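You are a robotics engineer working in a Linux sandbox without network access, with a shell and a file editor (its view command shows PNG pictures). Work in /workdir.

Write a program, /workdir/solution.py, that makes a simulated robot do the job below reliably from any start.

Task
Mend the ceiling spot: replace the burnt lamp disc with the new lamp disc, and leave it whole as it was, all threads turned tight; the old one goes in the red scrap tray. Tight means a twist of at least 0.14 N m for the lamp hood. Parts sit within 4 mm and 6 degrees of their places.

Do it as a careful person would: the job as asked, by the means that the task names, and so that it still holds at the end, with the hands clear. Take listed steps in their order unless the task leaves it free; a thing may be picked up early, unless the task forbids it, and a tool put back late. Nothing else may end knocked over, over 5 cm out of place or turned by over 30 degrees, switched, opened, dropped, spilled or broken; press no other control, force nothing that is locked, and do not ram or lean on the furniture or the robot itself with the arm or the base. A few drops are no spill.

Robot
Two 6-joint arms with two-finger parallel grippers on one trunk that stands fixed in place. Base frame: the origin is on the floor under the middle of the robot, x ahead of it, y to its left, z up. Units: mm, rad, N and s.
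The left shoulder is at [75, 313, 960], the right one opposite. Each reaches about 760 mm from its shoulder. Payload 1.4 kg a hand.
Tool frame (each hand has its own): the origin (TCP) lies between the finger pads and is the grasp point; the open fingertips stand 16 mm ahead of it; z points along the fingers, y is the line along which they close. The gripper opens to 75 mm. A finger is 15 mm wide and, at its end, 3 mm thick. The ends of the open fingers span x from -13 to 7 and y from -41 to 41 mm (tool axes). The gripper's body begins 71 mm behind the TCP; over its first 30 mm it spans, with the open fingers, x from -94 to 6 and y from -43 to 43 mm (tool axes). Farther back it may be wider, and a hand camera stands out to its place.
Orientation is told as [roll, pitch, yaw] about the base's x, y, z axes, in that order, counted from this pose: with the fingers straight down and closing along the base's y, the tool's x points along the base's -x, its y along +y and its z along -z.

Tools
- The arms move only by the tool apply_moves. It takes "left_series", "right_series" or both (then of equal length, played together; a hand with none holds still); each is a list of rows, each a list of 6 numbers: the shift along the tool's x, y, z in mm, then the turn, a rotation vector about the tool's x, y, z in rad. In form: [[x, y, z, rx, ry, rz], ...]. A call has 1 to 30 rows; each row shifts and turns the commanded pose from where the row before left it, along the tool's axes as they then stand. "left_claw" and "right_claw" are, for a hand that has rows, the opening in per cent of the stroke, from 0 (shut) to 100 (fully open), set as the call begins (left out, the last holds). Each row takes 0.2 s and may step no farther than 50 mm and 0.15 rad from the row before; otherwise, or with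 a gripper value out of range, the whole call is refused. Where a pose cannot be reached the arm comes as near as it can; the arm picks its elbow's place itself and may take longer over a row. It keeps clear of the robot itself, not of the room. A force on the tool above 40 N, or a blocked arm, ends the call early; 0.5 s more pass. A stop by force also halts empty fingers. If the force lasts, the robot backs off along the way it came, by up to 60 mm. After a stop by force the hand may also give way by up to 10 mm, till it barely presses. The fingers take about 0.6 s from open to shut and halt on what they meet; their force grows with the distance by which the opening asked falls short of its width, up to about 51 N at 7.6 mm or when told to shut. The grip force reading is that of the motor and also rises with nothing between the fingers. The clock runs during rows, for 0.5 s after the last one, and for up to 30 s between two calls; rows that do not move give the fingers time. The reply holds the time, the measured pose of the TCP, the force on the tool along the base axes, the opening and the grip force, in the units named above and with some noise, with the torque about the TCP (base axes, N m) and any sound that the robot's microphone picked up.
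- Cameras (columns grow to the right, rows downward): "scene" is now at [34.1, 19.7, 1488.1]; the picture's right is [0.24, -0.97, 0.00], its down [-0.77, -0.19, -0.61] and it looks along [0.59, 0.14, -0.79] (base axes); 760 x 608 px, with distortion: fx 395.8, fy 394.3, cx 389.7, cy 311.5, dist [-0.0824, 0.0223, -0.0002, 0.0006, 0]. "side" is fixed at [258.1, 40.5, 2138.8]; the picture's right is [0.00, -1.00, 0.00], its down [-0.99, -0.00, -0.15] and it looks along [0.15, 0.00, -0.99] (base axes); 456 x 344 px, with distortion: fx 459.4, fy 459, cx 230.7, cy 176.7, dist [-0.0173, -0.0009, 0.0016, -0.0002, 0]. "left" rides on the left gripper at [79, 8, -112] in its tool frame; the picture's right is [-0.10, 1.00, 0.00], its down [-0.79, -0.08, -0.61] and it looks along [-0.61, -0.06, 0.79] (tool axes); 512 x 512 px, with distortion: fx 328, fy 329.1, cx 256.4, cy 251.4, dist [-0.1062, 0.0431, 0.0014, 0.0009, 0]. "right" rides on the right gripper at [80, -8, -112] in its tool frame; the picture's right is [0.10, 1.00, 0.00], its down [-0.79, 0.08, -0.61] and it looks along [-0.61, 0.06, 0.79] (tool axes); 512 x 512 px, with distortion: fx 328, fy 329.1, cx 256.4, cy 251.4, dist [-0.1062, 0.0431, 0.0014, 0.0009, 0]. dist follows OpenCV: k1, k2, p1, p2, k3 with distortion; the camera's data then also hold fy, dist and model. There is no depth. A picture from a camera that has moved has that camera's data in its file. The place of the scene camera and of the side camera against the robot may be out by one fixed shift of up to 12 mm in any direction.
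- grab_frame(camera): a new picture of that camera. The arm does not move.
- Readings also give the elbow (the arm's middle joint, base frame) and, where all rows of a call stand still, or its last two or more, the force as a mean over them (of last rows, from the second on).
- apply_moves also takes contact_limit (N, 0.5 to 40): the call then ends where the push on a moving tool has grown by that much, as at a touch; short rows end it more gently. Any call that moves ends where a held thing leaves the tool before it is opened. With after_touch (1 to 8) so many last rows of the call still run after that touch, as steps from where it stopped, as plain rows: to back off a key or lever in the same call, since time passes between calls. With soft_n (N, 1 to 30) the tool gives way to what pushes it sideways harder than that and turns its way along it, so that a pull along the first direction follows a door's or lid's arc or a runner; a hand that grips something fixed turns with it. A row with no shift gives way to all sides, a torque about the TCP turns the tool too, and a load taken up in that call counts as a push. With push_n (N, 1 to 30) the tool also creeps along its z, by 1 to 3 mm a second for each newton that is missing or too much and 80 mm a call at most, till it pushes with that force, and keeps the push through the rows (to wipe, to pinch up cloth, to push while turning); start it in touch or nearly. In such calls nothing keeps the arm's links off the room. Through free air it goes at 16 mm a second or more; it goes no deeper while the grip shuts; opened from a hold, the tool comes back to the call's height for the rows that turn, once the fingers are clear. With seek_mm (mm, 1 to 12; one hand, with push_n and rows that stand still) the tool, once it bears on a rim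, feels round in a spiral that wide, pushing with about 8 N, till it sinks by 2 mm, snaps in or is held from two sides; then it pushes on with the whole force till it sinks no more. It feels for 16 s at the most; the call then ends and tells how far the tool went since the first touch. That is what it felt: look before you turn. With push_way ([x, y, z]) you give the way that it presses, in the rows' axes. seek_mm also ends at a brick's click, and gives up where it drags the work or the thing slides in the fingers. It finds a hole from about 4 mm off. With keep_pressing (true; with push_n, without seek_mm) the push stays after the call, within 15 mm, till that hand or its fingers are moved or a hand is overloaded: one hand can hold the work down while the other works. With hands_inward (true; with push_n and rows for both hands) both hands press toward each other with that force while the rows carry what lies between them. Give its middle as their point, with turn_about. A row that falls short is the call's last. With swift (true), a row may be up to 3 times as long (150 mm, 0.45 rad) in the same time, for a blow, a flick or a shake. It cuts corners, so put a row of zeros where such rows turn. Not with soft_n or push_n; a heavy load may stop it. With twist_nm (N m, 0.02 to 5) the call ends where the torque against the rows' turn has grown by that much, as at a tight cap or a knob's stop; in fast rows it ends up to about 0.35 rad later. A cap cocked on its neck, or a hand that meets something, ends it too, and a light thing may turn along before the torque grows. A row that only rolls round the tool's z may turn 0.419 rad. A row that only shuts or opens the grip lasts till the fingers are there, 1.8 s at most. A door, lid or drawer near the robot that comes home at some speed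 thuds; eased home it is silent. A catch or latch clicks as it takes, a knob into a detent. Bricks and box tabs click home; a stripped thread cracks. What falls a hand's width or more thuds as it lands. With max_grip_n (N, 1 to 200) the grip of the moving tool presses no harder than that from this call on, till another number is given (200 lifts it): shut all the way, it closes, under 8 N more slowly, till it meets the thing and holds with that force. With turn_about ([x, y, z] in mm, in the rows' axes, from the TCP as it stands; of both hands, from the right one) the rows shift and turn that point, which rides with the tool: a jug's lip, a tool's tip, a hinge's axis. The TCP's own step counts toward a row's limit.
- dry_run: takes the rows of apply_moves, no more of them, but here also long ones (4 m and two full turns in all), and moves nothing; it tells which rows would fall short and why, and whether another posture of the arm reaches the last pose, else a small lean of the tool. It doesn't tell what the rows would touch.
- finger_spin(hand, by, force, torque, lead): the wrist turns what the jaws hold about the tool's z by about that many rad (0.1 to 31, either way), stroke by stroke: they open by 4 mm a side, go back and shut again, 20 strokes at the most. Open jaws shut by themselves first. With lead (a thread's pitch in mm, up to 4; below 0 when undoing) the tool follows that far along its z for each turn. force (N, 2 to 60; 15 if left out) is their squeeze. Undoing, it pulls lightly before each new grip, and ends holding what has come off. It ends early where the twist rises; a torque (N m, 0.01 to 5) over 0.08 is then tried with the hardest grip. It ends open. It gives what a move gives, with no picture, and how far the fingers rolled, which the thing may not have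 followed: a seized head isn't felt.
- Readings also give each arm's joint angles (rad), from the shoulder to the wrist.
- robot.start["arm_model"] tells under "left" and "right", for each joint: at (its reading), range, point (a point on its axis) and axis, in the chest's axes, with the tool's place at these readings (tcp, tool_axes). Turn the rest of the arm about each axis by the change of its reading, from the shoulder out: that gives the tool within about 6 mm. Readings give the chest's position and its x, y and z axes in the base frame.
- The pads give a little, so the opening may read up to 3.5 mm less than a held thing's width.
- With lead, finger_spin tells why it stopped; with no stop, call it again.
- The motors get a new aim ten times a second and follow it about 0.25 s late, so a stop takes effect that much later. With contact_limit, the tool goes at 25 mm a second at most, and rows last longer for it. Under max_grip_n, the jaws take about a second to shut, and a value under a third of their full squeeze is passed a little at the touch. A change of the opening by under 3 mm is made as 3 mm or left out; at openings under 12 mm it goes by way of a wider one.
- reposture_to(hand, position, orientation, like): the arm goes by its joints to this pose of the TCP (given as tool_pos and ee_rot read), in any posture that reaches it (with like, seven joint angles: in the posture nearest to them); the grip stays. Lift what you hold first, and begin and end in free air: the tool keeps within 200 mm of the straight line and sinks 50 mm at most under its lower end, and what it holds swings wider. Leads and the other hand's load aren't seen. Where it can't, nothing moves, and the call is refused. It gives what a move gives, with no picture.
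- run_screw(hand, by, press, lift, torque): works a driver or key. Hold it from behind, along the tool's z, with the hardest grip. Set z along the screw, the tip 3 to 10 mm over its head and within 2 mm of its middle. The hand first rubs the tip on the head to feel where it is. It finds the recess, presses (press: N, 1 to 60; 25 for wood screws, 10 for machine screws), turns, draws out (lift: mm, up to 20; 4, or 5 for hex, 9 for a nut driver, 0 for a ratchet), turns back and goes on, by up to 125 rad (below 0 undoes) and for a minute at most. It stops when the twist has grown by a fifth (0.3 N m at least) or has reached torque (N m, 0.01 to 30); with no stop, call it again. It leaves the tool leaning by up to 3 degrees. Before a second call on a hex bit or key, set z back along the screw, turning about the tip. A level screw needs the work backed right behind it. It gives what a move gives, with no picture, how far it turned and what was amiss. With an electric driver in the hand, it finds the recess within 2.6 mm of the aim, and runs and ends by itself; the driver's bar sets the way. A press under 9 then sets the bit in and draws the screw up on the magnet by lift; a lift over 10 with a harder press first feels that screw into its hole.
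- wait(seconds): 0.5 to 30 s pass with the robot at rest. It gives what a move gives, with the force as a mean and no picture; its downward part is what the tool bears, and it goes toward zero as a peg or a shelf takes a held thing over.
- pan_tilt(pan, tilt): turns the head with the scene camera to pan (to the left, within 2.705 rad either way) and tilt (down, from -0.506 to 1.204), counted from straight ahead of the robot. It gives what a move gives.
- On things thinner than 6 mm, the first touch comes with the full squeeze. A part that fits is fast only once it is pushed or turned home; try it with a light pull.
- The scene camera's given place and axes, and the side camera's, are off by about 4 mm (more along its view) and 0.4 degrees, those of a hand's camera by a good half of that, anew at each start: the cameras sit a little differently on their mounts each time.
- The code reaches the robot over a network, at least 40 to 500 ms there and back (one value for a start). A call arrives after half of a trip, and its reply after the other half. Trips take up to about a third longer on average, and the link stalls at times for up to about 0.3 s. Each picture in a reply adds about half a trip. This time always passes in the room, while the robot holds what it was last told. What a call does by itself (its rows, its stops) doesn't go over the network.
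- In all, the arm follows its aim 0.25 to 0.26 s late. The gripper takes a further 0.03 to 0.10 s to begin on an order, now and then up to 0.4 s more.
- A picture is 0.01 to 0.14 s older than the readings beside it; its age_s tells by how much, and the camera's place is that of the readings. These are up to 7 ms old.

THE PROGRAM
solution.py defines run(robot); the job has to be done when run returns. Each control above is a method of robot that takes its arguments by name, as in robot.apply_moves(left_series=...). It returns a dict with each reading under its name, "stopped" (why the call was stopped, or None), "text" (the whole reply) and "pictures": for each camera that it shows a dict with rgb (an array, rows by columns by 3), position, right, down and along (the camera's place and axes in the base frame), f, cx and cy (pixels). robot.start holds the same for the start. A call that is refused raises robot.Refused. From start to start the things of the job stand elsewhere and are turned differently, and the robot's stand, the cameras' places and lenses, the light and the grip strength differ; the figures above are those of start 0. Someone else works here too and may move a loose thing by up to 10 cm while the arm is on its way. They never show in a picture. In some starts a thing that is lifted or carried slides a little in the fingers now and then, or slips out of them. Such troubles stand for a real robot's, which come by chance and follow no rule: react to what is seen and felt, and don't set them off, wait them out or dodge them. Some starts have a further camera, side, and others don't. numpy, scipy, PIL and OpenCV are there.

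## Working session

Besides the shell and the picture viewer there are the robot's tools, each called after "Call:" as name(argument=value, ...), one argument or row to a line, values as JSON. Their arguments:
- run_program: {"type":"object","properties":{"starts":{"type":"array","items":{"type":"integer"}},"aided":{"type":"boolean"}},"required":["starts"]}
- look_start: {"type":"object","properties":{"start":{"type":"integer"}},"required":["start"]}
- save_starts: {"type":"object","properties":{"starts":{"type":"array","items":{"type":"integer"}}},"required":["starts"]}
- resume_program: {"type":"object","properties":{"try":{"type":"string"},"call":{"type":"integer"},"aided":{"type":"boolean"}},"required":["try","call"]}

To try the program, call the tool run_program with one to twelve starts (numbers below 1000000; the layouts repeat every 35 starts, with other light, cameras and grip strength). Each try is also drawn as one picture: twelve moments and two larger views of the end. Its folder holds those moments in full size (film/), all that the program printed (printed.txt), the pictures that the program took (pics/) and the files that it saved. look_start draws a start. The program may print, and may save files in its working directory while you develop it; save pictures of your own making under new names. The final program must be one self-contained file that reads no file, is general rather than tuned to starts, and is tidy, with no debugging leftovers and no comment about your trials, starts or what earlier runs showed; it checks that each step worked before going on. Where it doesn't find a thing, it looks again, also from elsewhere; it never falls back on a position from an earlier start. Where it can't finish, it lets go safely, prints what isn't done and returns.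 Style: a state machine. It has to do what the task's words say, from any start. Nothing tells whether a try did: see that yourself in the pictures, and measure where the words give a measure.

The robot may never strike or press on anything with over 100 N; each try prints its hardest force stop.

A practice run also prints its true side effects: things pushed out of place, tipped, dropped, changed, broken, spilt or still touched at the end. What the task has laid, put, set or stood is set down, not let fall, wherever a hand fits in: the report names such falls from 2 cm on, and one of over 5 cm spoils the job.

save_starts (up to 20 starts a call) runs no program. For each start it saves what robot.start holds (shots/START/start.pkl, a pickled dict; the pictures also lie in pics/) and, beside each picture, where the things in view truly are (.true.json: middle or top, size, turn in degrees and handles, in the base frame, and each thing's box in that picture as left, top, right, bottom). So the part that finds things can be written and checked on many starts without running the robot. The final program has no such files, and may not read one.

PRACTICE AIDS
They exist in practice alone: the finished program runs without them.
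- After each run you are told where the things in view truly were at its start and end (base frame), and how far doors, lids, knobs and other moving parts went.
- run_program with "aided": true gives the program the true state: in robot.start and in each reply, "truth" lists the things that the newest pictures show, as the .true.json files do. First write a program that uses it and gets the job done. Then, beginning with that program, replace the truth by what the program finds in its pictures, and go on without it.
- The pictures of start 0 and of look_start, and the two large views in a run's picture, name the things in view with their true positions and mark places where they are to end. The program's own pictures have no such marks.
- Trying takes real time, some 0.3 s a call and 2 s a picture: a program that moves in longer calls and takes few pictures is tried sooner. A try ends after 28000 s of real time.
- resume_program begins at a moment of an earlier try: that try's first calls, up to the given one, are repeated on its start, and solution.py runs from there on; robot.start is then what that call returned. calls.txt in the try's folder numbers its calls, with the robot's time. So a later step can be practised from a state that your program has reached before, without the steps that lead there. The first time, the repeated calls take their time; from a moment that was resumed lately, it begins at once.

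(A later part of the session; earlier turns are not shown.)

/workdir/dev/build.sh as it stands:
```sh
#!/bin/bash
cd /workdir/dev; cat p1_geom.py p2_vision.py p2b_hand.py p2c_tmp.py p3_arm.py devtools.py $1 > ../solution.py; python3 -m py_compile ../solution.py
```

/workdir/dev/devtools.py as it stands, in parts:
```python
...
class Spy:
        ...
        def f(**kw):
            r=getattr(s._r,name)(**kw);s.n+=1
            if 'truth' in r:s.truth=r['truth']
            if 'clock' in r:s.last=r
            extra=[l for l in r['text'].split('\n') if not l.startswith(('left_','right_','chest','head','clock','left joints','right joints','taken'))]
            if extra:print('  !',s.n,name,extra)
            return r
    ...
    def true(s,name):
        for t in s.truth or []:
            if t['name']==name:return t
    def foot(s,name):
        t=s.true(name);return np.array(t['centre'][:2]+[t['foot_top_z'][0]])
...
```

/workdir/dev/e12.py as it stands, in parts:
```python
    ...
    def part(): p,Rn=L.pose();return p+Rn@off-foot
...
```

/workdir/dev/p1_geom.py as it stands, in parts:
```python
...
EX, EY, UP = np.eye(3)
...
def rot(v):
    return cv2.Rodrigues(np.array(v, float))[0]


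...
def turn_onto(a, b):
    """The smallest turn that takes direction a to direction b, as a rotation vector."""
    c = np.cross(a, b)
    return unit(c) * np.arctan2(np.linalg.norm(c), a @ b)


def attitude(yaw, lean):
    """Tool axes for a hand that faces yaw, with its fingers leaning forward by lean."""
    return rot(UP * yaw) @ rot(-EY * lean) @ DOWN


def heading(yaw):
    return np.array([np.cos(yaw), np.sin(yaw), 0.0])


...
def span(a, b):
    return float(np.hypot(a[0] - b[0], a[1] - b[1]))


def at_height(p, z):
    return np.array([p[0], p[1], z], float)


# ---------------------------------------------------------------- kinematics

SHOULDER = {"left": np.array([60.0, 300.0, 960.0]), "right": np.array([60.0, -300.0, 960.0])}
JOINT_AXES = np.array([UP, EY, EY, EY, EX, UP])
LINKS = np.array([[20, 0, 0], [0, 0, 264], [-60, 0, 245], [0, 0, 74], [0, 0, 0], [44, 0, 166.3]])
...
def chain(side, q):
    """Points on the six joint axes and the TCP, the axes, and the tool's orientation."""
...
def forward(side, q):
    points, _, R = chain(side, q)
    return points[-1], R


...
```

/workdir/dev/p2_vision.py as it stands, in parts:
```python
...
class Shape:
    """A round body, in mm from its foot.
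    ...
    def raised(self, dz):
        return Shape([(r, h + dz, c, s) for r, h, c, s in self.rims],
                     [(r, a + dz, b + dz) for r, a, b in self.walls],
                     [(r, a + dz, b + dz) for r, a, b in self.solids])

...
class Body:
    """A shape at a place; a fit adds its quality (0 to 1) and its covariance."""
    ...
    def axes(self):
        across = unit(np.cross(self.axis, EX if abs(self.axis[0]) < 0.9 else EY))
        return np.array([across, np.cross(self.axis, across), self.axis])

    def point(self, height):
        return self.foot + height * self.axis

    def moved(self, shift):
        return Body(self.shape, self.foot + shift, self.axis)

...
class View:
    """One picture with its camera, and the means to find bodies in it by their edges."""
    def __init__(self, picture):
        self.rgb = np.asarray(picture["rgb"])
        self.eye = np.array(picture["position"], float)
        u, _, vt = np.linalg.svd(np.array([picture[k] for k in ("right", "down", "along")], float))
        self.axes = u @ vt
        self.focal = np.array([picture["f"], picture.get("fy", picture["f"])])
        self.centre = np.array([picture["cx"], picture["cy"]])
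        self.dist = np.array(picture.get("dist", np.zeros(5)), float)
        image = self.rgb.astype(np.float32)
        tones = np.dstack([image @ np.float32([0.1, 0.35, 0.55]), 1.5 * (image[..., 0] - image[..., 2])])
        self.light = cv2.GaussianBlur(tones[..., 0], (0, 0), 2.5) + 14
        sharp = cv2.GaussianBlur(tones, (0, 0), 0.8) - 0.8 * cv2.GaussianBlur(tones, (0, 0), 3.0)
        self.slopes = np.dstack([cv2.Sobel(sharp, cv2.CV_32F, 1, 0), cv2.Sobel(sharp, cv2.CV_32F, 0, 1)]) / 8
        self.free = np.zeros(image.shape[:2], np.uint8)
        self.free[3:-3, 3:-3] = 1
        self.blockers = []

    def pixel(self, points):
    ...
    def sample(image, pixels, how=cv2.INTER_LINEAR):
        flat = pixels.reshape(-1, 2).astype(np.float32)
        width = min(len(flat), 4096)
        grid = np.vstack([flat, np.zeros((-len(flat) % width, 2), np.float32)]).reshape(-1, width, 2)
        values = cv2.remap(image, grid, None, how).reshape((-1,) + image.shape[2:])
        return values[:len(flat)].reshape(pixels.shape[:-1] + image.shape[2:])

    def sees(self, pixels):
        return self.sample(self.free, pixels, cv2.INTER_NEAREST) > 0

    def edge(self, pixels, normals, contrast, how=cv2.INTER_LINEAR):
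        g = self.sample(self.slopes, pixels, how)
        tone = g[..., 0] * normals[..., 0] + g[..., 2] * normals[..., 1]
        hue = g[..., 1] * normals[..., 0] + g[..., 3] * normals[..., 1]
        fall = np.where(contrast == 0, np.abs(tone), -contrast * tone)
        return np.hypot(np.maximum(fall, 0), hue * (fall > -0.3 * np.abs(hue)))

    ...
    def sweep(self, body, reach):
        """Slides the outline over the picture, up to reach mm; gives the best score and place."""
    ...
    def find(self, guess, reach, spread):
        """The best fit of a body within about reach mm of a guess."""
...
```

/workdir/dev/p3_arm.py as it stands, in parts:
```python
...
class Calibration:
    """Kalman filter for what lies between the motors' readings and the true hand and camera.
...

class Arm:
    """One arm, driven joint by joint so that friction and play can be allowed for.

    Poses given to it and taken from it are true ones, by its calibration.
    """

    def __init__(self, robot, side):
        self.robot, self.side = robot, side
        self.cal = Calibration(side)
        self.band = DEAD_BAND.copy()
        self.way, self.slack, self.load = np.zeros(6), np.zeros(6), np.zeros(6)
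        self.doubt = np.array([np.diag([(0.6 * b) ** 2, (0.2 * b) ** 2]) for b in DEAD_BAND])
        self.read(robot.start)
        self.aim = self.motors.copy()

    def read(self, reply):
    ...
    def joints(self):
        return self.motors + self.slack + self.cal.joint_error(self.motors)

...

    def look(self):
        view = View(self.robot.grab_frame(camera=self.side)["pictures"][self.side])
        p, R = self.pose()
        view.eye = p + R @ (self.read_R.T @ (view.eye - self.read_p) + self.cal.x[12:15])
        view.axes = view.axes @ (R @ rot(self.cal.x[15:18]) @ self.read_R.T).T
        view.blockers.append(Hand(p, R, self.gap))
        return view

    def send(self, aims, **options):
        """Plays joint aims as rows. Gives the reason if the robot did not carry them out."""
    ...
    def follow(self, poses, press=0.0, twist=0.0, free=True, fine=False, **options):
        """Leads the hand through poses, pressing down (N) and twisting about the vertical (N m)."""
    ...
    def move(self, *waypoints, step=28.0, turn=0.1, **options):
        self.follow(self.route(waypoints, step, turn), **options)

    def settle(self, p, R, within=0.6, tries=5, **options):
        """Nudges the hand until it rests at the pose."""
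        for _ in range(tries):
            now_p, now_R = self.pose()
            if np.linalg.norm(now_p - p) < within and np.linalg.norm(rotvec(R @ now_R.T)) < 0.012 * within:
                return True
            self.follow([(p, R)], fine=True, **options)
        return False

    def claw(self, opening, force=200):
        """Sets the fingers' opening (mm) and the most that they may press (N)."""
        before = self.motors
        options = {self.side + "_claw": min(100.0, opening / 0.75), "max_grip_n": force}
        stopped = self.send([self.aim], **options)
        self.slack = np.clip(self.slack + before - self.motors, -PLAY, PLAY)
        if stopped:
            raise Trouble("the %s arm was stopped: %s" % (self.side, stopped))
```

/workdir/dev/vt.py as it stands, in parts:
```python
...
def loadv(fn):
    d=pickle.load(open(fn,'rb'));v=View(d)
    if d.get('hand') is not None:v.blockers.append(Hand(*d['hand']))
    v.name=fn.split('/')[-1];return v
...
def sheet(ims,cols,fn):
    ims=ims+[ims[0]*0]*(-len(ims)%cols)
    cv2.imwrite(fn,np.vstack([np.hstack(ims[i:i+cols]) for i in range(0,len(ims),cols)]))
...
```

View /tmp/z.png

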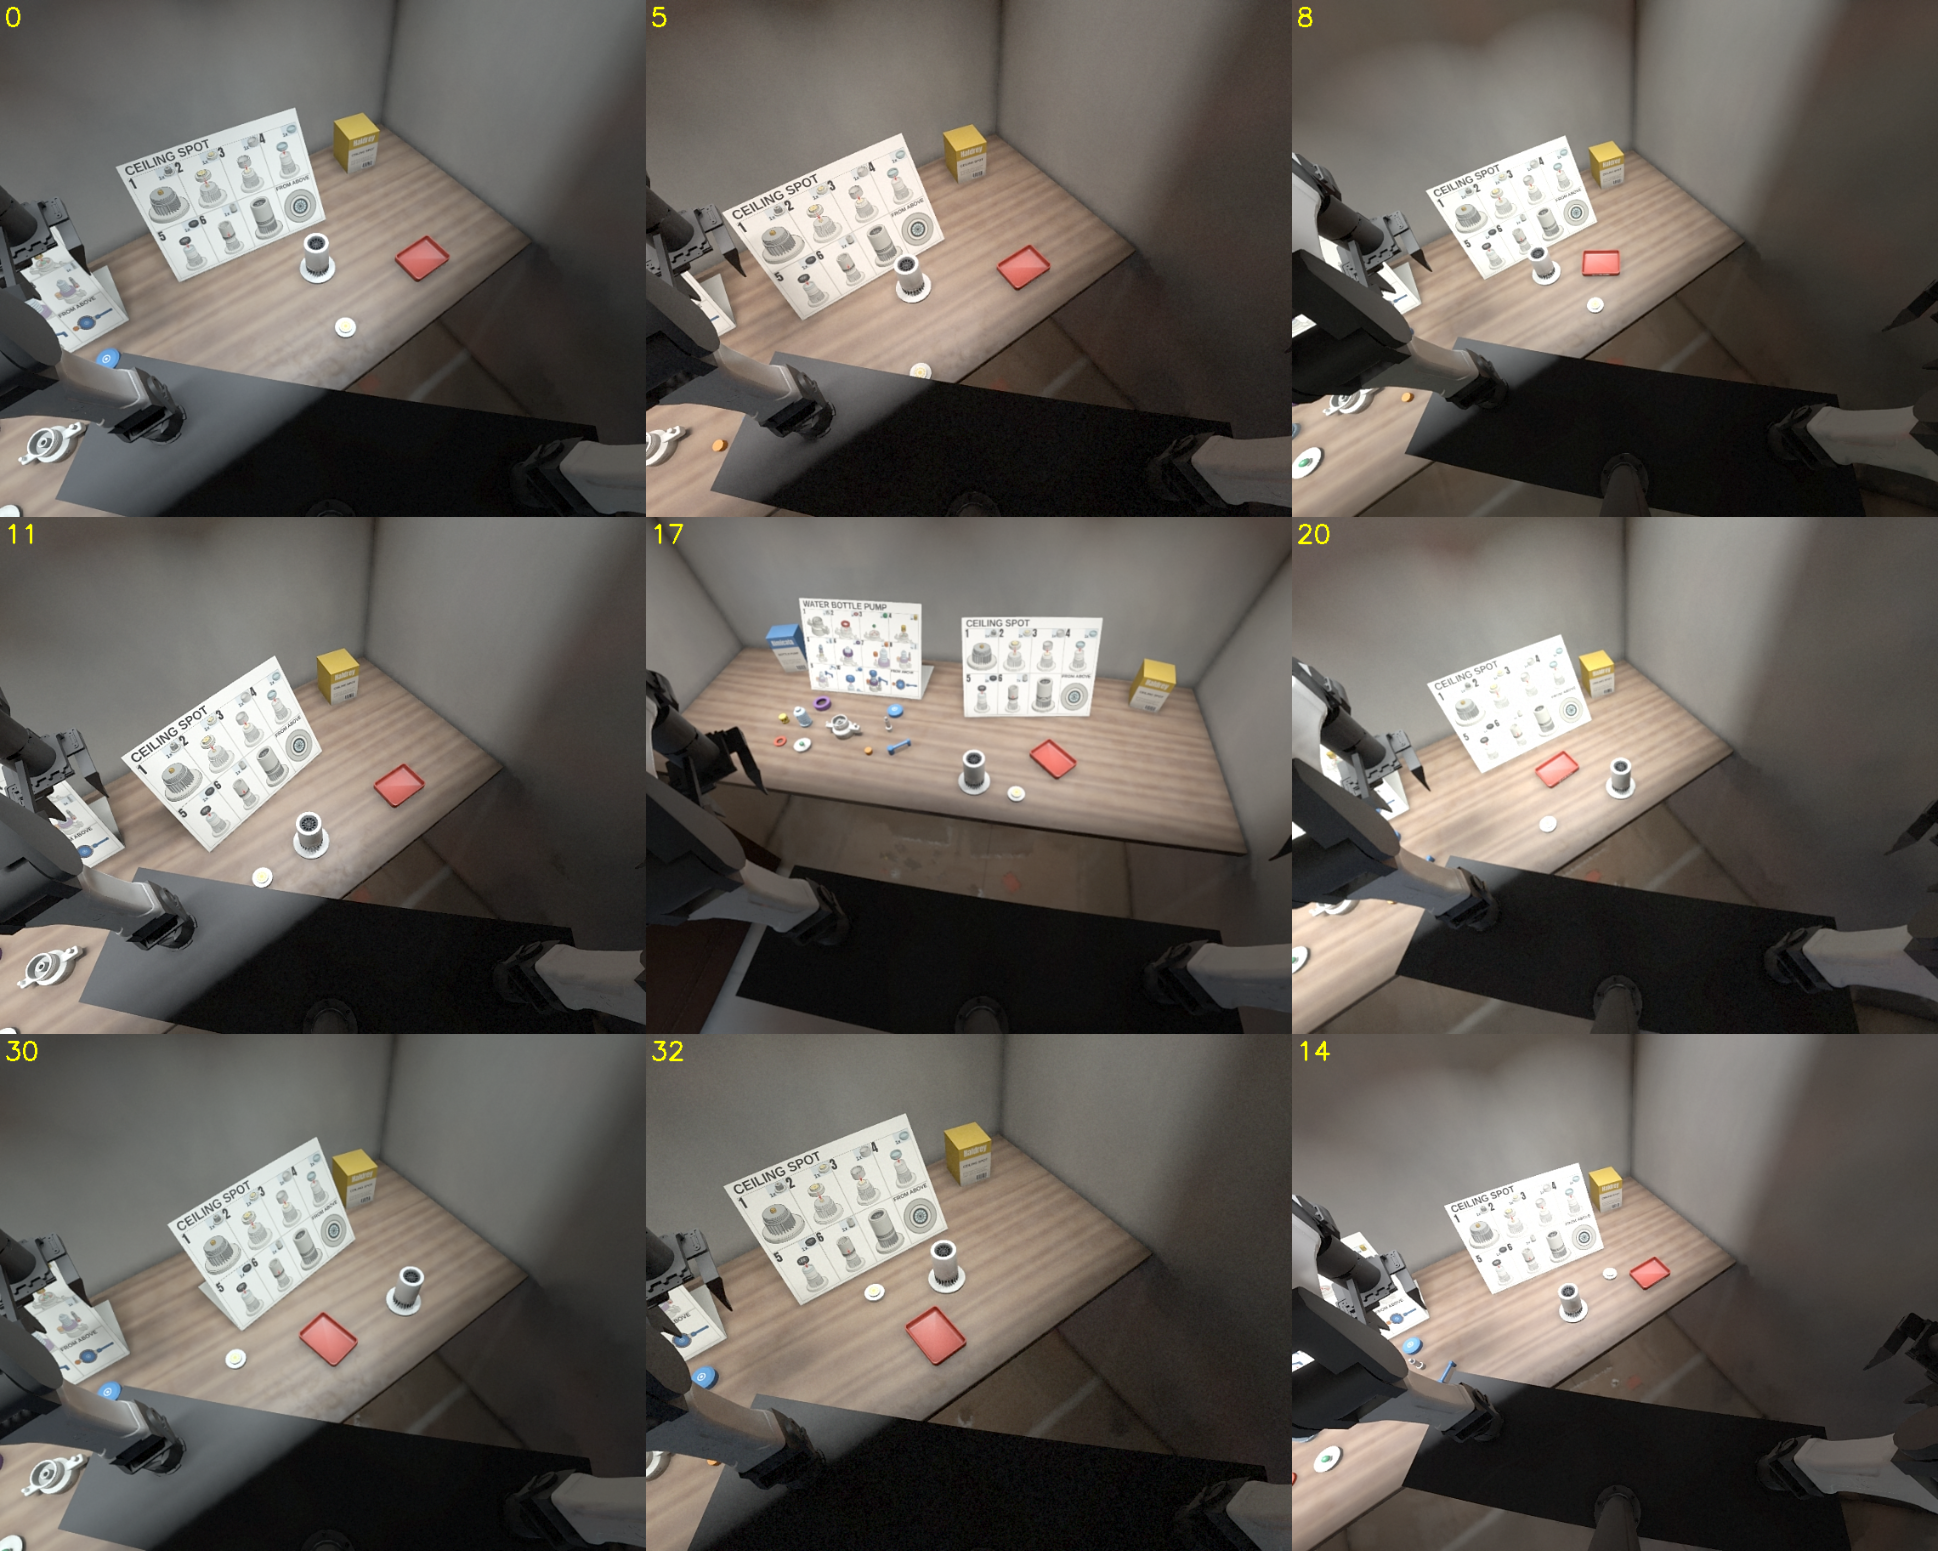

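```bash
cd /workdir/dev; mkdir -p old; cp p*.py devtools.py vt.py old/
python3 - <<'E'
s=open('p2_vision.py').read()
s=s.replace('''        self.free = np.zeros(image.shape[:2], np.uint8)
''','''        self.colour = np.log(cv2.GaussianBlur(image, (0, 0), 1.0) + 8)
        self.free = np.zeros(image.shape[:2], np.uint8)
''')
s=s.replace('''    def edge(self, pixels,''','''    def shows(self, points):
        """Which points lie in the picture with nothing known in front of them."""
        flat = points.reshape(-1, 3)
        seen = self.sees(self.pixel(flat))
        for blocker in self.blockers:
            seen &= ~blocker.hides(flat, self.eye, 4.0)
        return seen.reshape(points.shape[:-1])

    def tint(self, points):
        """Brightness, redness and warmth at the points, on a log scale."""
        red, green, blue = np.moveaxis(self.sample(self.colour, self.pixel(points)), -1, 0)
        return np.stack([green, red - green, red - blue], -1)

    def ring_tint(self, body, radius, height):
        """The usual tint on what shows of a circle round the body's axis."""
        turn = np.linspace(0, 2 * np.pi, 36, endpoint=False)
        points = body.point(height) + radius * np.c_[np.cos(turn), np.sin(turn)] @ body.axes()[:2]
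        points = points[self.shows(points) & ~body.hides(points, self.eye)]
        return np.median(self.tint(points), 0) if len(points) > 2 else np.full(3, np.nan)

    def edge(self, pixels,''')
s=s.rstrip()+'''

    def search(self, shape, centre, reach):
        """The likeliest places of an upright body on the level of centre, within reach of it."""
        tile = abs(self.eye[2] - centre[2]) / 10 + 12
        steps = np.arange(-(reach // tile), reach // tile + 1) * tile
        tiles = np.array([centre + [x, y, 0] for x in steps for y in steps if np.hypot(x, y) < reach + tile / 2])
        sweeps = [self.sweep(Body(shape, foot), 0.55 * tile) for foot in tiles[self.sees(self.pixel(tiles))]]
        found = []
        for _, body in sorted(sweeps, key=lambda s: -s[0])[:14]:
            sight = body.point(shape.solids[-1][2] / 2) - self.eye
            guess = body.moved(sight * (centre[2] - body.foot[2]) / sight[2])
            body = self.find(guess, 7, (8, 3, 0.01))
            if all(span(body.foot, other.foot) > 12 for other in found):
                found.append(body)
        return sorted(found, key=lambda b: -b.quality)


'''
open('p2_vision.py','w').write(s)
E
cat > p2b_hand.py <<'E'
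class Blocks:
    """Convex solids, given by their faces in a frame, that hide things from a camera."""

    def __init__(self, solids, p=np.zeros(3), R=np.eye(3)):
        self.solids, self.p, self.R = solids, p, R

    def hides(self, points, eye, grow=0.0):
        X, d = (points - self.p) @ self.R, (eye - points) @ self.R
        hidden = np.zeros(len(X), bool)
        for faces in self.solids:
            rate = d @ faces[:, :3].T
            t = (grow - faces[:, 3] - X @ faces[:, :3].T) / np.where(np.abs(rate) < 1e-9, 1e-9, rate)
            hidden |= np.where(rate < 0, t, 0).max(1).clip(0) < np.where(rate < 0, 1, t).min(1).clip(max=1)
        return hidden


# ---------------------------------------------------------------- the robot's own shape

OPEN = 75.0
CAMERA = np.array([79.0, 0.0, -112.0])
PLATE_CORNER = np.array([174.0, 412.0, 852.0])
PLATE = Blocks([ConvexHull(list(itertools.product((-200, 174), (-412, 412), (846, 852)))).equations])
PALM = ConvexHull(list(itertools.product((-94, 11), (-70, 70), (-60, -101)))).equations
FINGER = ConvexHull([[7, 0, 16], [7, 3, 16], [-9, 0, 15], [-9, 3, 15], [4, 10, -8], [10, 23, -51],
                     [8, 0, -71], [8, 27, -71], [-76, 0, -71], [-76, 27, -71]]).equations


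def hand_blocks(p, R, gap):
    finger = FINGER - np.outer(FINGER[:, 1], [0, 0, 0, gap / 2])
    return Blocks([finger, finger * [1, -1, 1, 1], PALM], p, R)


def hand_balls(gap):
    """Balls (x, y, z, radius; tool frame) that cover the fingers, palm, camera and wrist."""
    half = [[-1, gap / 2 + 1, 9, 7], [-8, gap / 2 + 3, -14, 11], [-6, gap / 2 + 9, -42, 15],
            [-42, gap / 2 + 9, -52, 15], [-10, 45, -85, 20], [-75, 45, -85, 22]]
    middle = [[*CAMERA, 21], [40, 0, -125, 20], [-44, 0, -120, 45], [-44, 0, -166, 42], [-44, 0, -230, 42]]
    return np.vstack([half, np.array(half) * [1, -1, 1, 1], middle])


def grip_pose(point, yaw, lean):
    """The tool pose that brings the lowest part of the finger pads to a point."""
    R = attitude(yaw, lean)
    return point - R @ [np.interp(lean, (-0.6, 0, 0.6), (-6, -1, 4)), 0, 15.5], R


E
cat > p2c_parts.py <<'E'
# ---------------------------------------------------------------- the lamp's parts

FLANGE = Shape([(45.15, 7.6, 1, "all"), (44.9, -0.2, 0, "near"), (29, 35.6, 0, "near")],
               solids=[(44.3, 0.5, 7), (28, 8, 38.5)])
NECK = Shape([(29, 39, 0, "all")], solids=[(24.5, 38, 50.8)])
PIN = Shape([(25, 51.2, 0, "all"), (5.4, 57.3, 0, "far"), (5.7, 52.3, 0, "near")], solids=[(4.5, 51, 56.5)])
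DISC = Shape([(23.3, 12, 0, "all"), (15.05, 18, 0, "all"), (23.1, -0.2, 0, "near")],
             [(23.3, 1, 11)], [(22.6, 0.5, 11.5), (14.5, 11.5, 17.5)])
OPTICS = Shape([(23.3, 44.7, -1, "far")] + [(23.3, h, 0, "near") for h in (44.7, 34.9, 24.3, 0)],
               [(23.3, 35, 44)], [(22.8, 0.5, 44.2)])
HOOD = Shape([(28.1, 73, 0, "all"), (20.8, 73.1, -1, "all"), (20.8, 69.5, 0, "far"), (29, -0.1, 0, "near")],
             [(29.1, 3, 70)], [(27.8, 0.5, 68.5)])
TRAY = Shape(solids=[(72, 0, 22)])
TRAY_SIZE, TRAY_FLOOR = np.array([120.0, 90.0]), 4.0
HOOD_TIGHT, HOOD_LOOSE, THREAD_TURNS = 40.5, 45.0, 3.0
TABLE_GUESS = 740.0


class Part:
    """A loose piece of the lamp.

    grip: where the fingertips take it, over its own foot.
    seat: where its foot belongs, over the base's foot.
    entries: the heights of its foot at which it has to slip over something on the way there.
    body: where it stands on the table, while that is known.
    """

    def __init__(self, name, shape, width, height, grip, seat, entries):
        self.name, self.shape, self.width, self.height = name, shape, width, height
        self.grip, self.seat, self.entries = grip, seat, entries
        self.body = None


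E
cat > p4_room.py <<'E'
# ---------------------------------------------------------------- the table

def grid(centre, half_x, half_y, step):
    x, y = np.meshgrid(np.arange(-half_x, half_x + 1, step), np.arange(-half_y, half_y + 1, step), indexing="ij")
    return centre + np.dstack([x, y, 0 * x])


def distance_inside(mask, step):
    return step * cv2.distanceTransform(np.pad(mask, 1).astype(np.uint8), cv2.DIST_L2, 5)[1:-1, 1:-1]


def is_white(view, body, radius, height):
    """Whether a ring on the body is brighter and cooler than the table round it."""
    change = view.ring_tint(body, radius, height) - view.ring_tint(body, radius + 18, 0)
    return change[0] > 0.12 and -0.7 < change[2] < -0.06 and change[1] > -0.3


class Tray:
    """The red tray, found as the rectangle that covers most red and least of anything else."""

    STEP = 2.0

    def __init__(self, view, centre, reach):
        points = grid(centre + 11 * UP, reach + 80, reach + 80, self.STEP)
        seen, tint = view.shows(points), view.tint(points)
        lit = seen & (tint[..., 0] > np.percentile(tint[seen][:, 0], 90) - 1.6)
        red = lit & (tint[..., 1] > np.percentile(tint[lit][:, 1], 35) + 0.2)
        red = cv2.morphologyEx(red.astype(np.uint8), cv2.MORPH_CLOSE, np.ones((5, 5)))
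        votes = np.where(seen, 2.0 * red - 1, 0).astype(np.float32)
        cells, yaws = grid(np.zeros(3), 80, 80, self.STEP), np.arange(0, np.pi, np.pi / 24)
        covers = [self.inset(cells, yaw) > 0 for yaw in yaws]
        scores = np.array([cv2.filter2D(votes, -1, np.float32(c / c.sum()), borderType=cv2.BORDER_CONSTANT)
                           for c in covers])
        best = np.unravel_index(scores.argmax(), scores.shape)
        near = np.linalg.norm(points - points[best[1:]], axis=-1) < 25
        k, i, j = np.nonzero((scores > scores[best] - 0.02) & near)
        self.yaw = np.angle(np.exp(2j * yaws[k]).sum()) / 2
        self.body = Body(TRAY, at_height(points[i, j].mean(0), centre[2]), quality=float(scores[best]))

    @staticmethod
    def inset(offset, yaw):
        """How far a point, given from the tray's middle, lies inside its rim."""
        return (TRAY_SIZE / 2 - np.abs(offset @ rot(UP * yaw))[..., :2]).min(-1)


class Room:
    """Where the table is bare and what stands up from it, from one picture of the scene camera."""

    STEP, SLOPE, TALLEST = 4.0, 2.2, 285.0

    def __init__(self, view, spot, known):
        self.table = spot[2]
        self.points = grid(np.array([500.0, 60.0, self.table]), 400, 600, self.STEP)
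        view.blockers = [PLATE] + known
        seen, tint = view.shows(self.points), view.tint(self.points)
        away = np.linalg.norm(self.points - spot, axis=-1)
        tint = tint - np.median(tint[seen & (away < 110) & (self.points[..., 0] < spot[0] + 40)], 0)
        light, red, warm = np.moveaxis(tint, -1, 0)
        wood = seen & (light > -0.8) & (light < 0.5) & (red > -0.09) & (red < 0.16) & (warm > -0.14) & (warm < 0.26)
        self.bare = distance_inside(cv2.medianBlur(np.uint8(wood), 3), self.STEP)
        tall = cv2.morphologyEx(np.uint8(seen & ~wood & (light > -0.6)), cv2.MORPH_OPEN, np.ones((3, 3)))
        tall = cv2.morphologyEx(tall, cv2.MORPH_CLOSE, np.ones((9, 9))) & (self.points[..., 0] > 215)
        self.depth = distance_inside(tall, self.STEP) - distance_inside(np.pad(1 - tall, 40, "edge"), self.STEP)[40:-40, 40:-40]

    def lookup(self, layer, points):
        cell = np.rint((points - self.points[0, 0])[..., :2] / self.STEP).astype(int)
        cell = cell.clip(0, np.array(layer.shape) - 1)
        return layer[cell[..., 0], cell[..., 1]]

    def clearance(self, balls, p, R, bodies):
        """The least distance of balls in the tool's frame from the robot, the bodies and all else."""
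        X, radius = p + balls[:, :3] @ R.T, balls[:, 3]
        height = X[:, 2] - self.table
        steep = (height - self.SLOPE * self.lookup(self.depth, X)) / np.hypot(1, self.SLOPE)
        gaps = [np.maximum(steep, height - self.TALLEST), np.where(balls[:, 2] < -60, height, np.inf)]
        mirrored = np.c_[X[:, 0], np.abs(X[:, 1]), X[:, 2]]
        gaps.append(np.linalg.norm((mirrored - PLATE_CORNER).clip(0), axis=1) + 6)
        gaps.append(np.linalg.norm(mirrored - np.c_[[SHOULDER["left"][:2]] * len(X), X[:, 2].clip(max=960)], axis=1) - 55)
        for body in bodies:
            Y = (X - body.foot) @ body.axes().T
            for r, low, high in body.shape.solids:
                out = np.c_[np.hypot(Y[:, 0], Y[:, 1]) - r, np.maximum(Y[:, 2] - high, low - Y[:, 2])]
                gaps.append(np.linalg.norm(out.clip(0), axis=1))
        return float((np.min(gaps, 0) - radius).min())


E
cat > off.sh <<'E'
#!/bin/bash
cd /workdir/dev; cat p1_geom.py p2_vision.py p2b_hand.py p2c_parts.py p3_arm.py p4_room.py $EXTRA vt.py $1 > /tmp/off_$$.py; shift; python3 /tmp/off_$$.py "$@"
E
sed -i 's/Hand(\*d\[/hand_blocks(*d[/' vt.py; sed -i 's/Hand(p, R, self.gap)/hand_blocks(p, R, self.gap)/' p3_arm.py
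cat > t7.py <<'E'
import time
SPOT=FLANGE+HOOD.raised(40.5)
ims=[]
for s in [0, 3, 5, 8, 11, 14, 17, 20, 25, 30, 32]:
    d=pickle.load(open(f'../runs/021_start{s}/scene.pkl','rb'));v=View(d);T={t['name']:t for t in d['truth']};v.blockers=[PLATE]
    tr=lambda n:at_height(T[n].get('centre',T[n].get('top')),740)
    C=np.array([430,80,740.]);t0=time.time()
    c=v.search(SPOT,C,420);t1=time.time()
    print(s,'spot',[(int(span(b.foot,tr('spot lamp base'))),round(b.quality,2),int(is_white(v,b,38,7.6))) for b in c[:5]],round(t1-t0,1),c[0].foot-tr('spot lamp base'))
    spot=[b for b in c if is_white(v,b,38,7.6)][0];v.blockers.append(spot)
    c=v.search(DISC,C,420);t2=time.time()
    print('  disc',[(int(span(b.foot,tr('new lamp disc'))),round(b.quality,2),int(is_white(v,b,19,12))) for b in c[:7]],round(t2-t1,1))
    disc=min(c,key=lambda b:span(b.foot,tr('new lamp disc')))
    T_=Tray(v,C,360);t3=time.time();print('  tray',T_.body.foot-tr('red scrap tray'),round(T_.body.quality,2),np.degrees(T_.yaw).round(),T['red scrap tray']['yaw'],round(t3-t2,1))
    room=Room(v,spot.foot,[spot,disc,T_.body])
    G=room.points;im=(255*(v.sample(v.rgb,v.pixel(G))/255.)**.7).astype('uint8')[...,::-1].copy();m=im.copy();w=room.bare>0;m[w]=m[w]*.5+[0,60,0];m[room.bare>66]+=np.uint8([0,60,0]);m[room.depth>0]=(255,0,255)
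    ims.append(cv2.resize(m[::-1,::-1],None,fx=1.6,fy=1.6))
sheet(ims,4,'/tmp/z.png')
E
./off.sh t7.py
```

```text
0 spot [(5, 0.76, 1), (190, 0.43, 0), (477, 0.35, 0), (136, 0.34, 0), (256, 0.21, 0)] 0.4 [4.77 2.59 0.33]
  disc [(397, 0.7, 0), (3, 0.63, 1), (368, 0.59, 0), (522, 0.54, 0), (327, 0.43, 0), (454, 0.43, 0), (250, 0.25, 0)] 0.3
  tray [ 9.09 -3.09  0.  ] 1.0 -45.0 -45.0 0.4
3 spot [(6, 0.86, 1), (153, 0.45, 0), (100, 0.36, 0), (326, 0.33, 0), (316, 0.3, 0)] 0.4 [-2.04  6.35 -0.26]
  disc [(412, 0.77, 0), (5, 0.62, 1), (322, 0.55, 0), (411, 0.53, 0), (313, 0.36, 0), (400, 0.34, 0), (402, 0.28, 0)] 0.3
  tray [3. 8. 0.] 1.0 -44.0 -45.0 0.4
5 spot [(3, 0.88, 1), (118, 0.42, 0), (103, 0.36, 0), (425, 0.33, 0), (282, 0.29, 0)] 0.4 [-2.1   3.09 -0.31]
  disc [(408, 0.76, 0), (329, 0.65, 0), (371, 0.55, 0), (421, 0.49, 0), (121, 0.45, 0), (404, 0.41, 0), (336, 0.36, 0)] 0.3
  tray [-0.66  5.17  0.  ] 1.0 -45.0 -45.0 0.4
8 spot [(4, 0.79, 1), (158, 0.42, 0), (429, 0.31, 0), (205, 0.27, 0), (429, 0.26, 0)] 0.3 [3.95 0.84 0.08]
  disc [(383, 0.86, 0), (2, 0.6, 1), (331, 0.55, 0), (424, 0.53, 0), (183, 0.38, 0), (124, 0.37, 0), (148, 0.3, 0)] 0.2
  tray [7.83 0.21 0.  ] 1.0 -81.0 -80.0 0.4
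11 spot [(6, 0.86, 1), (294, 0.44, 0), (164, 0.33, 0), (504, 0.31, 0), (513, 0.25, 0)] 0.4 [-0.88  6.57 -0.63]
  disc [(404, 0.75, 0), (620, 0.59, 0), (284, 0.55, 0), (5, 0.52, 1), (290, 0.48, 0), (474, 0.36, 0), (473, 0.36, 0)] 0.2
  tray [6.35 7.43 0.  ] 1.0 -44.0 -45.0 0.4
14 spot [(13, 0.88, 1), (234, 0.36, 0), (258, 0.32, 0), (231, 0.31, 0), (363, 0.3, 0)] 0.3 [-2.8  13.01 -0.19]
  disc [(211, 0.76, 0), (14, 0.68, 1), (300, 0.55, 0), (77, 0.42, 0), (115, 0.42, 0), (170, 0.35, 0), (169, 0.0, 0)] 0.2
  tray [ 0.53 14.51  0.  ] 1.0 -45.0 -45.0 0.4
17 spot [(9, 0.81, 1), (365, 0.37, 0), (407, 0.36, 0), (270, 0.29, 0), (369, 0.0, 0)] 0.4 [-5.1  -8.08 -0.46]
  disc [(498, 0.61, 0), (9, 0.58, 1), (114, 0.51, 1), (200, 0.37, 0), (147, 0.35, 0), (386, 0.34, 0), (209, 0.28, 0)] 0.2
  tray [-2.89 -8.02  0.  ] 1.0 47.0 47.0 0.4
20 spot [(9, 0.73, 1), (404, 0.32, 0), (181, 0.23, 0), (341, 0.0, 0), (350, 0.0, 0)] 0.3 [-2.66  9.09  0.05]
  disc [(464, 0.7, 0), (8, 0.55, 1), (391, 0.5, 0), (141, 0.48, 0), (196, 0.42, 0), (243, 0.41, 0), (208, 0.4, 0)] 0.2
  tray [1.09 9.36 0.  ] 0.61 -38.0 -38.0 0.4
25 spot [(13, 0.8, 1), (176, 0.28, 0), (448, 0.12, 0), (363, 0.0, 0), (362, 0.0, 0)] 0.3 [10.67  8.61 -0.1 ]
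  disc [(443, 0.81, 0), (12, 0.63, 1), (344, 0.57, 0), (119, 0.5, 1), (377, 0.37, 0), (400, 0.36, 0), (310, 0.32, 0)] 0.2
  tray [14.37  8.91  0.  ] 1.0 -44.0 -45.0 0.4
30 spot [(4, 0.86, 1), (287, 0.39, 0), (602, 0.37, 0), (489, 0.35, 0), (554, 0.34, 0)] 0.4 [ 1.4   4.37 -0.12]
  disc [(471, 0.77, 0), (471, 0.72, 0), (7, 0.61, 1), (504, 0.48, 0), (343, 0.47, 0), (500, 0.0, 0), (512, 0.0, 0)] 0.3
  tray [4.86 6.51 0.  ] 1.0 56.0 56.0 0.4
32 spot [(15, 0.82, 1), (202, 0.44, 0), (144, 0.36, 0), (159, 0.27, 0), (389, 0.0, 0)] 0.5 [14.83  2.54  0.19]
  disc [(286, 0.79, 0), (12, 0.72, 1), (162, 0.59, 0), (342, 0.5, 0), (270, 0.5, 0), (136, 0.28, 0), (216, 0.0, 0)] 0.3
  tray [14.71  1.71  0.  ] 1.0 47.0 47.0 0.3
```

View /tmp/z.png

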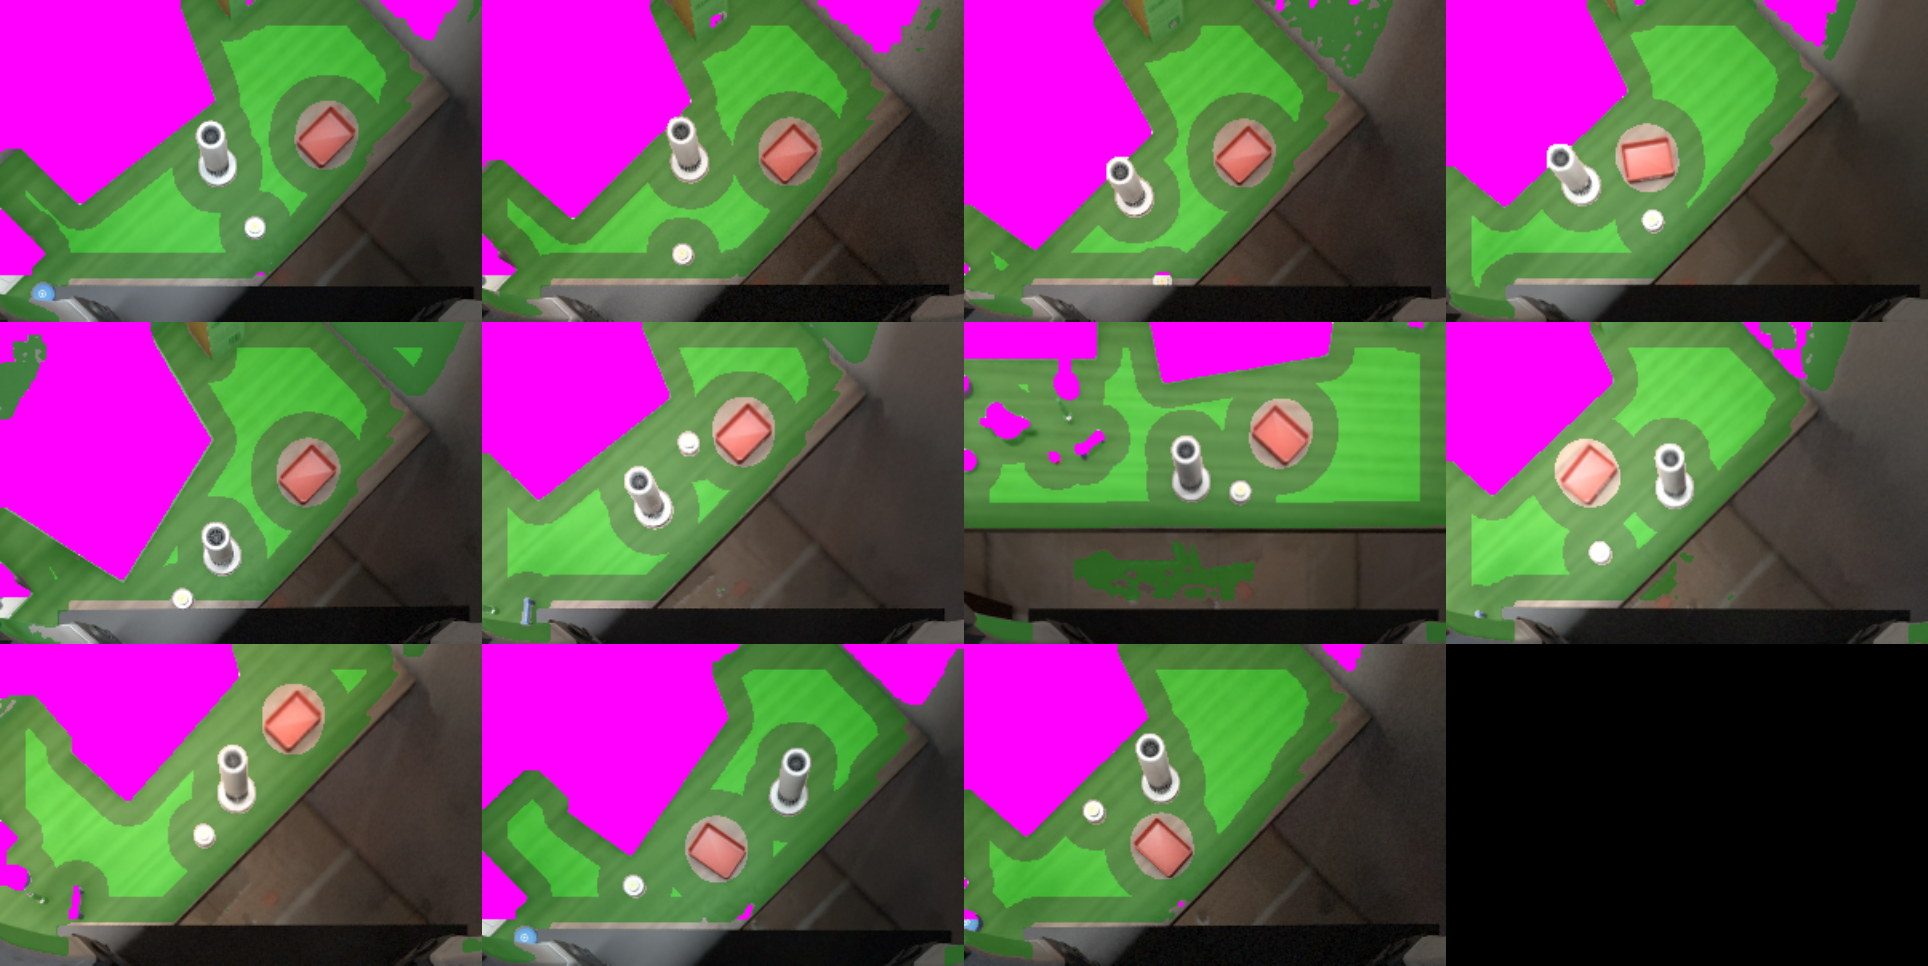

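```bash
cd /workdir/dev
python3 - <<'E'
s=open('p2_vision.py').read()
s=s.replace("if len(points) > 2 else","if len(points) > 8 else")
i=s.index("    def search(")
s=s[:i]+'''    def search(self, shape, centre, reach, fits=lambda view, body: True):
        """The best fit of an upright body on the level of centre and within reach of it, or None."""
        tile = abs(self.eye[2] - centre[2]) / 10 + 12
        tiles = grid(centre, reach // tile * tile, reach // tile * tile, tile).reshape(-1, 3)
        tiles = tiles[self.sees(self.pixel(tiles)) & (np.linalg.norm(tiles - centre, axis=1) < reach + tile / 2)]
        guesses = []
        for _, body in sorted((self.sweep(Body(shape, foot), 0.55 * tile) for foot in tiles), key=lambda s: -s[0]):
            sight = body.point(shape.solids[-1][2] / 2) - self.eye
            guess = body.moved(sight * (centre[2] - body.foot[2]) / sight[2])
            if len(guesses) < 8 and fits(self, guess):
                guesses.append(guess)
        found = [self.find(guess, 7, (8, 3, 0.01)) for guess in guesses]
        return max((body for body in found if fits(self, body)), key=lambda b: b.quality, default=None)


'''
open('p2_vision.py','w').write(s)
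s=open('p4_room.py').read()
i=s.index("def grid(");j=s.index("def distance_inside")
g=s[i:j];s=s[:i]+s[j:]
s=s.replace('''        red = cv2.morphologyEx(red.astype(np.uint8), cv2.MORPH_CLOSE, np.ones((5, 5)))
''','''        red = cv2.morphologyEx(np.uint8(red), cv2.MORPH_CLOSE, np.ones((5, 5)))
        cv2.drawContours(red, cv2.findContours(red, cv2.RETR_EXTERNAL, cv2.CHAIN_APPROX_SIMPLE)[0], -1, 1, cv2.FILLED)
''')
open('p4_room.py','w').write(s)
s=open('p1_geom.py').read()
s=s.replace('''

# ---------------------------------------------------------------- kinematics''','\n\n'+g.rstrip()+'''


# ---------------------------------------------------------------- kinematics''')
s=s.replace('''def heading(yaw):''','''def facing(R):
    return float(np.arctan2(-R[0, 1], R[1, 1]))


def heading(yaw):''')
open('p1_geom.py','w').write(s)
s=open('p2b_hand.py').read()
s=s.replace("product((-200, 174), (-412, 412), (846, 852))","product((-200, 162), (-400, 400), (846, 850))")
open('p2b_hand.py','w').write(s)

s=open('p3_arm.py').read()
i=s.index("    def settle(");j=s.index("    def claw(")
s=s[:i]+'''    def rise(self, height, step=12.0, **options):
        p, R = self.pose()
        self.move((p + height * UP, R), step=step, **options)

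    def steer(self, point, goal, within):
        """Brings a point of the tool's frame over a goal by the wrist alone, so that no big joint turns back."""
        for _ in range(4):
            q = self.joints()
            points, axes, R = chain(self.side, q)
            now = points[-1] + R @ point
            if span(now, goal) < within:
                break
            q[3:5] += np.linalg.solve(np.cross(axes[3:5], now - points[3:5]).T[:2], (goal - now)[:2])
            self.follow([forward(self.side, q)], fine=True)

'''+s[j:]
s=s.replace('''    def claw(self, opening, force=200):
        """Sets the fingers' opening (mm) and the most that they may press (N)."""
        before = self.motors
        options = {self.side + "_claw": min(100.0, opening / 0.75), "max_grip_n": force}
        stopped = self.send([self.aim], **options)
''','''    def claw(self, opening):
        before = self.motors
        stopped = self.send([self.aim], **{self.side + "_claw": min(100.0, 100 * opening / OPEN)})
''')
s=s.replace('''        self.cal = Calibration(side)
''','''        self.cal, self.calibrated, self.hold = Calibration(side), False, None
''')
s=s.replace('''class Arm:
''','''class Hold:
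    """A part in the fingers: its foot and axis in the tool's frame."""

    def __init__(self, part, body, p, R):
        self.part, self.foot, self.axis = part, R.T @ (body.foot - p), R.T @ body.axis

    def body(self, p, R):
        return Body(self.part.shape, p + R @ self.foot, R @ self.axis)

    def pose(self, foot, R):
        """The tool pose, turned about as R, that stands the part upright at foot."""
        R = rot(turn_onto(R @ self.axis, UP)) @ R
        return foot - R @ self.foot, R

    def balls(self):
        across = Body(self.part.shape, self.foot, self.axis).axes()[:2] * (self.part.width / 2 - 6)
        rim = [self.foot + 6 * self.axis + heading(a)[:2] @ across for a in np.arange(6) * np.pi / 3]
        return np.c_[rim, np.full(6, 7.0)]


class Arm:
''')
s=s.replace('''    def look(self):''','''    def held(self):
        return self.hold.body(*self.pose())

    def balls(self):
        return np.vstack([hand_balls(self.gap)] + ([self.hold.balls()] if self.hold else []))

    def look(self):''')
open('p3_arm.py','w').write(s)
E
cat > t7.py <<'E'
import time
SPOT=FLANGE+HOOD.raised(40.5)
for s in [0, 3, 5, 8, 11, 14, 17, 20, 25, 30, 32]+list(range(100,135)):
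    if s<100: d=pickle.load(open(f'../runs/021_start{s}/scene.pkl','rb'));T={t['name']:t for t in d['truth']}
    else:
        import json
        d=pickle.load(open(f'../shots/{s-100}/start.pkl','rb'))['pictures']['scene'];T={t['name']:t for f in glob.glob(f'../shots/{s-100}/pics/*.true.json') for t in json.load(open(f))['things']}
    v=View(d);v.blockers=[PLATE]
    tr=lambda n:at_height(T[n].get('centre',T[n].get('top')),740)
    C=np.array([430,80,740.]);t0=time.time();f=lambda b,n:(int(span(b.foot,tr(n))),round(b.quality,2)) if b else None
    spot=v.search(SPOT,C,420,lambda v,b:is_white(v,b,38,7.6))
    if spot:v.blockers.append(spot)
    disc=v.search(DISC,C,420,lambda v,b:is_white(v,b,19,12));T_=Tray(v,C,360)
    print(s,f(spot,'spot lamp base'),f(disc,'new lamp disc'),f(T_.body,'red scrap tray'),round(time.time()-t0,1),end=' | ' if s%2 else '\n')
E
./off.sh t7.py
```

```text
0 (5, 0.77) (3, 0.64) (9, 1.0) 1.2
3 (6, 0.86) (5, 0.62) (8, 1.0) 1.2 | 5 (3, 0.88) (377, 0.49) (5, 1.0) 1.2 | 8 (4, 0.79) (3, 0.68) (7, 1.0) 1.0
11 (6, 0.87) (6, 0.63) (9, 1.0) 1.1 | 14 (13, 0.88) (14, 0.68) (14, 1.0) 1.0
17 (10, 0.86) (9, 0.58) (8, 1.0) 1.2 | 20 (9, 0.73) (8, 0.55) (9, 1.0) 1.0
25 (13, 0.8) (12, 0.63) (16, 1.0) 1.1 | 30 (4, 0.86) (7, 0.64) (8, 1.0) 1.2
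32 (15, 0.82) (12, 0.72) (14, 1.0) 1.3
100 (3, 0.79) (1, 0.63) (659, 0.0) 1.2
101 (13, 0.82) (11, 0.65) (25, 0.64) 1.0 | 102 (5, 0.87) (5, 0.57) (19, 0.73) 1.0
103 (6, 0.86) (5, 0.65) (511, 0.0) 1.3 | 104 (6, 0.8) (383, 0.71) (27, 0.12) 1.1
105 (3, 0.86) (198, 0.5) (352, 0.06) 1.2 | 106 (11, 0.89) (12, 0.84) (7, 0.29) 1.2
107 (3, 0.82) (4, 0.55) (21, 0.55) 1.1 | 108 (3, 0.8) (2, 0.6) (6, 1.0) 1.1
109 (4, 0.81) (3, 0.65) (356, 0.1) 1.3 | 110 (3, 0.86) (3, 0.57) (375, 0.02) 1.2
111 (8, 0.86) (8, 0.67) (357, 0.03) 1.2 | 112 (14, 0.84) (395, 0.26) (462, 0.0) 1.1
113 (7, 0.87) (7, 0.6) (396, 0.03) 1.3 | 114 (13, 0.9) (13, 0.61) (659, 0.0) 1.0
115 (5, 0.81) (5, 0.63) (381, 0.15) 1.1 | 116 (9, 0.84) (17, 0.62) (378, 0.03) 1.1
117 (9, 0.86) (7, 0.62) (573, 0.0) 1.0 | 118 (12, 0.63) (12, 0.63) (16, 0.63) 1.1
119 (9, 0.87) (9, 0.6) (408, 0.07) 1.0 | 120 (9, 0.73) (7, 0.84) (3, 0.27) 0.9
121 (6, 0.87) (8, 0.58) (452, 0.0) 1.2 | 122 (6, 0.85) (6, 0.71) (360, 0.07) 1.1
123 (4, 0.85) (4, 0.64) (19, 0.18) 1.2 | 124 (2, 0.86) (2, 0.59) (385, 0.21) 1.0
125 (14, 0.83) (13, 0.6) (751, 0.0) 1.0 | 126 (12, 0.88) (13, 0.62) (14, 0.2) 1.3
127 (13, 0.85) (12, 0.8) (17, 1.0) 1.1 | 128 (5, 0.83) (10, 0.62) (386, 0.07) 1.1
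129 (4, 0.77) (3, 0.58) (361, 0.07) 1.0 | 130 (4, 0.85) (7, 0.66) (2, 0.53) 1.2
131 (1, 0.8) (5, 0.66) (8, 0.42) 1.2 | 132 (15, 0.83) (14, 0.71) (15, 1.0) 1.3
133 (10, 0.87) (10, 0.73) (16, 0.96) 1.0 | 134 (11, 0.87) (238, 0.39) (41, 0.44) 1.2
```

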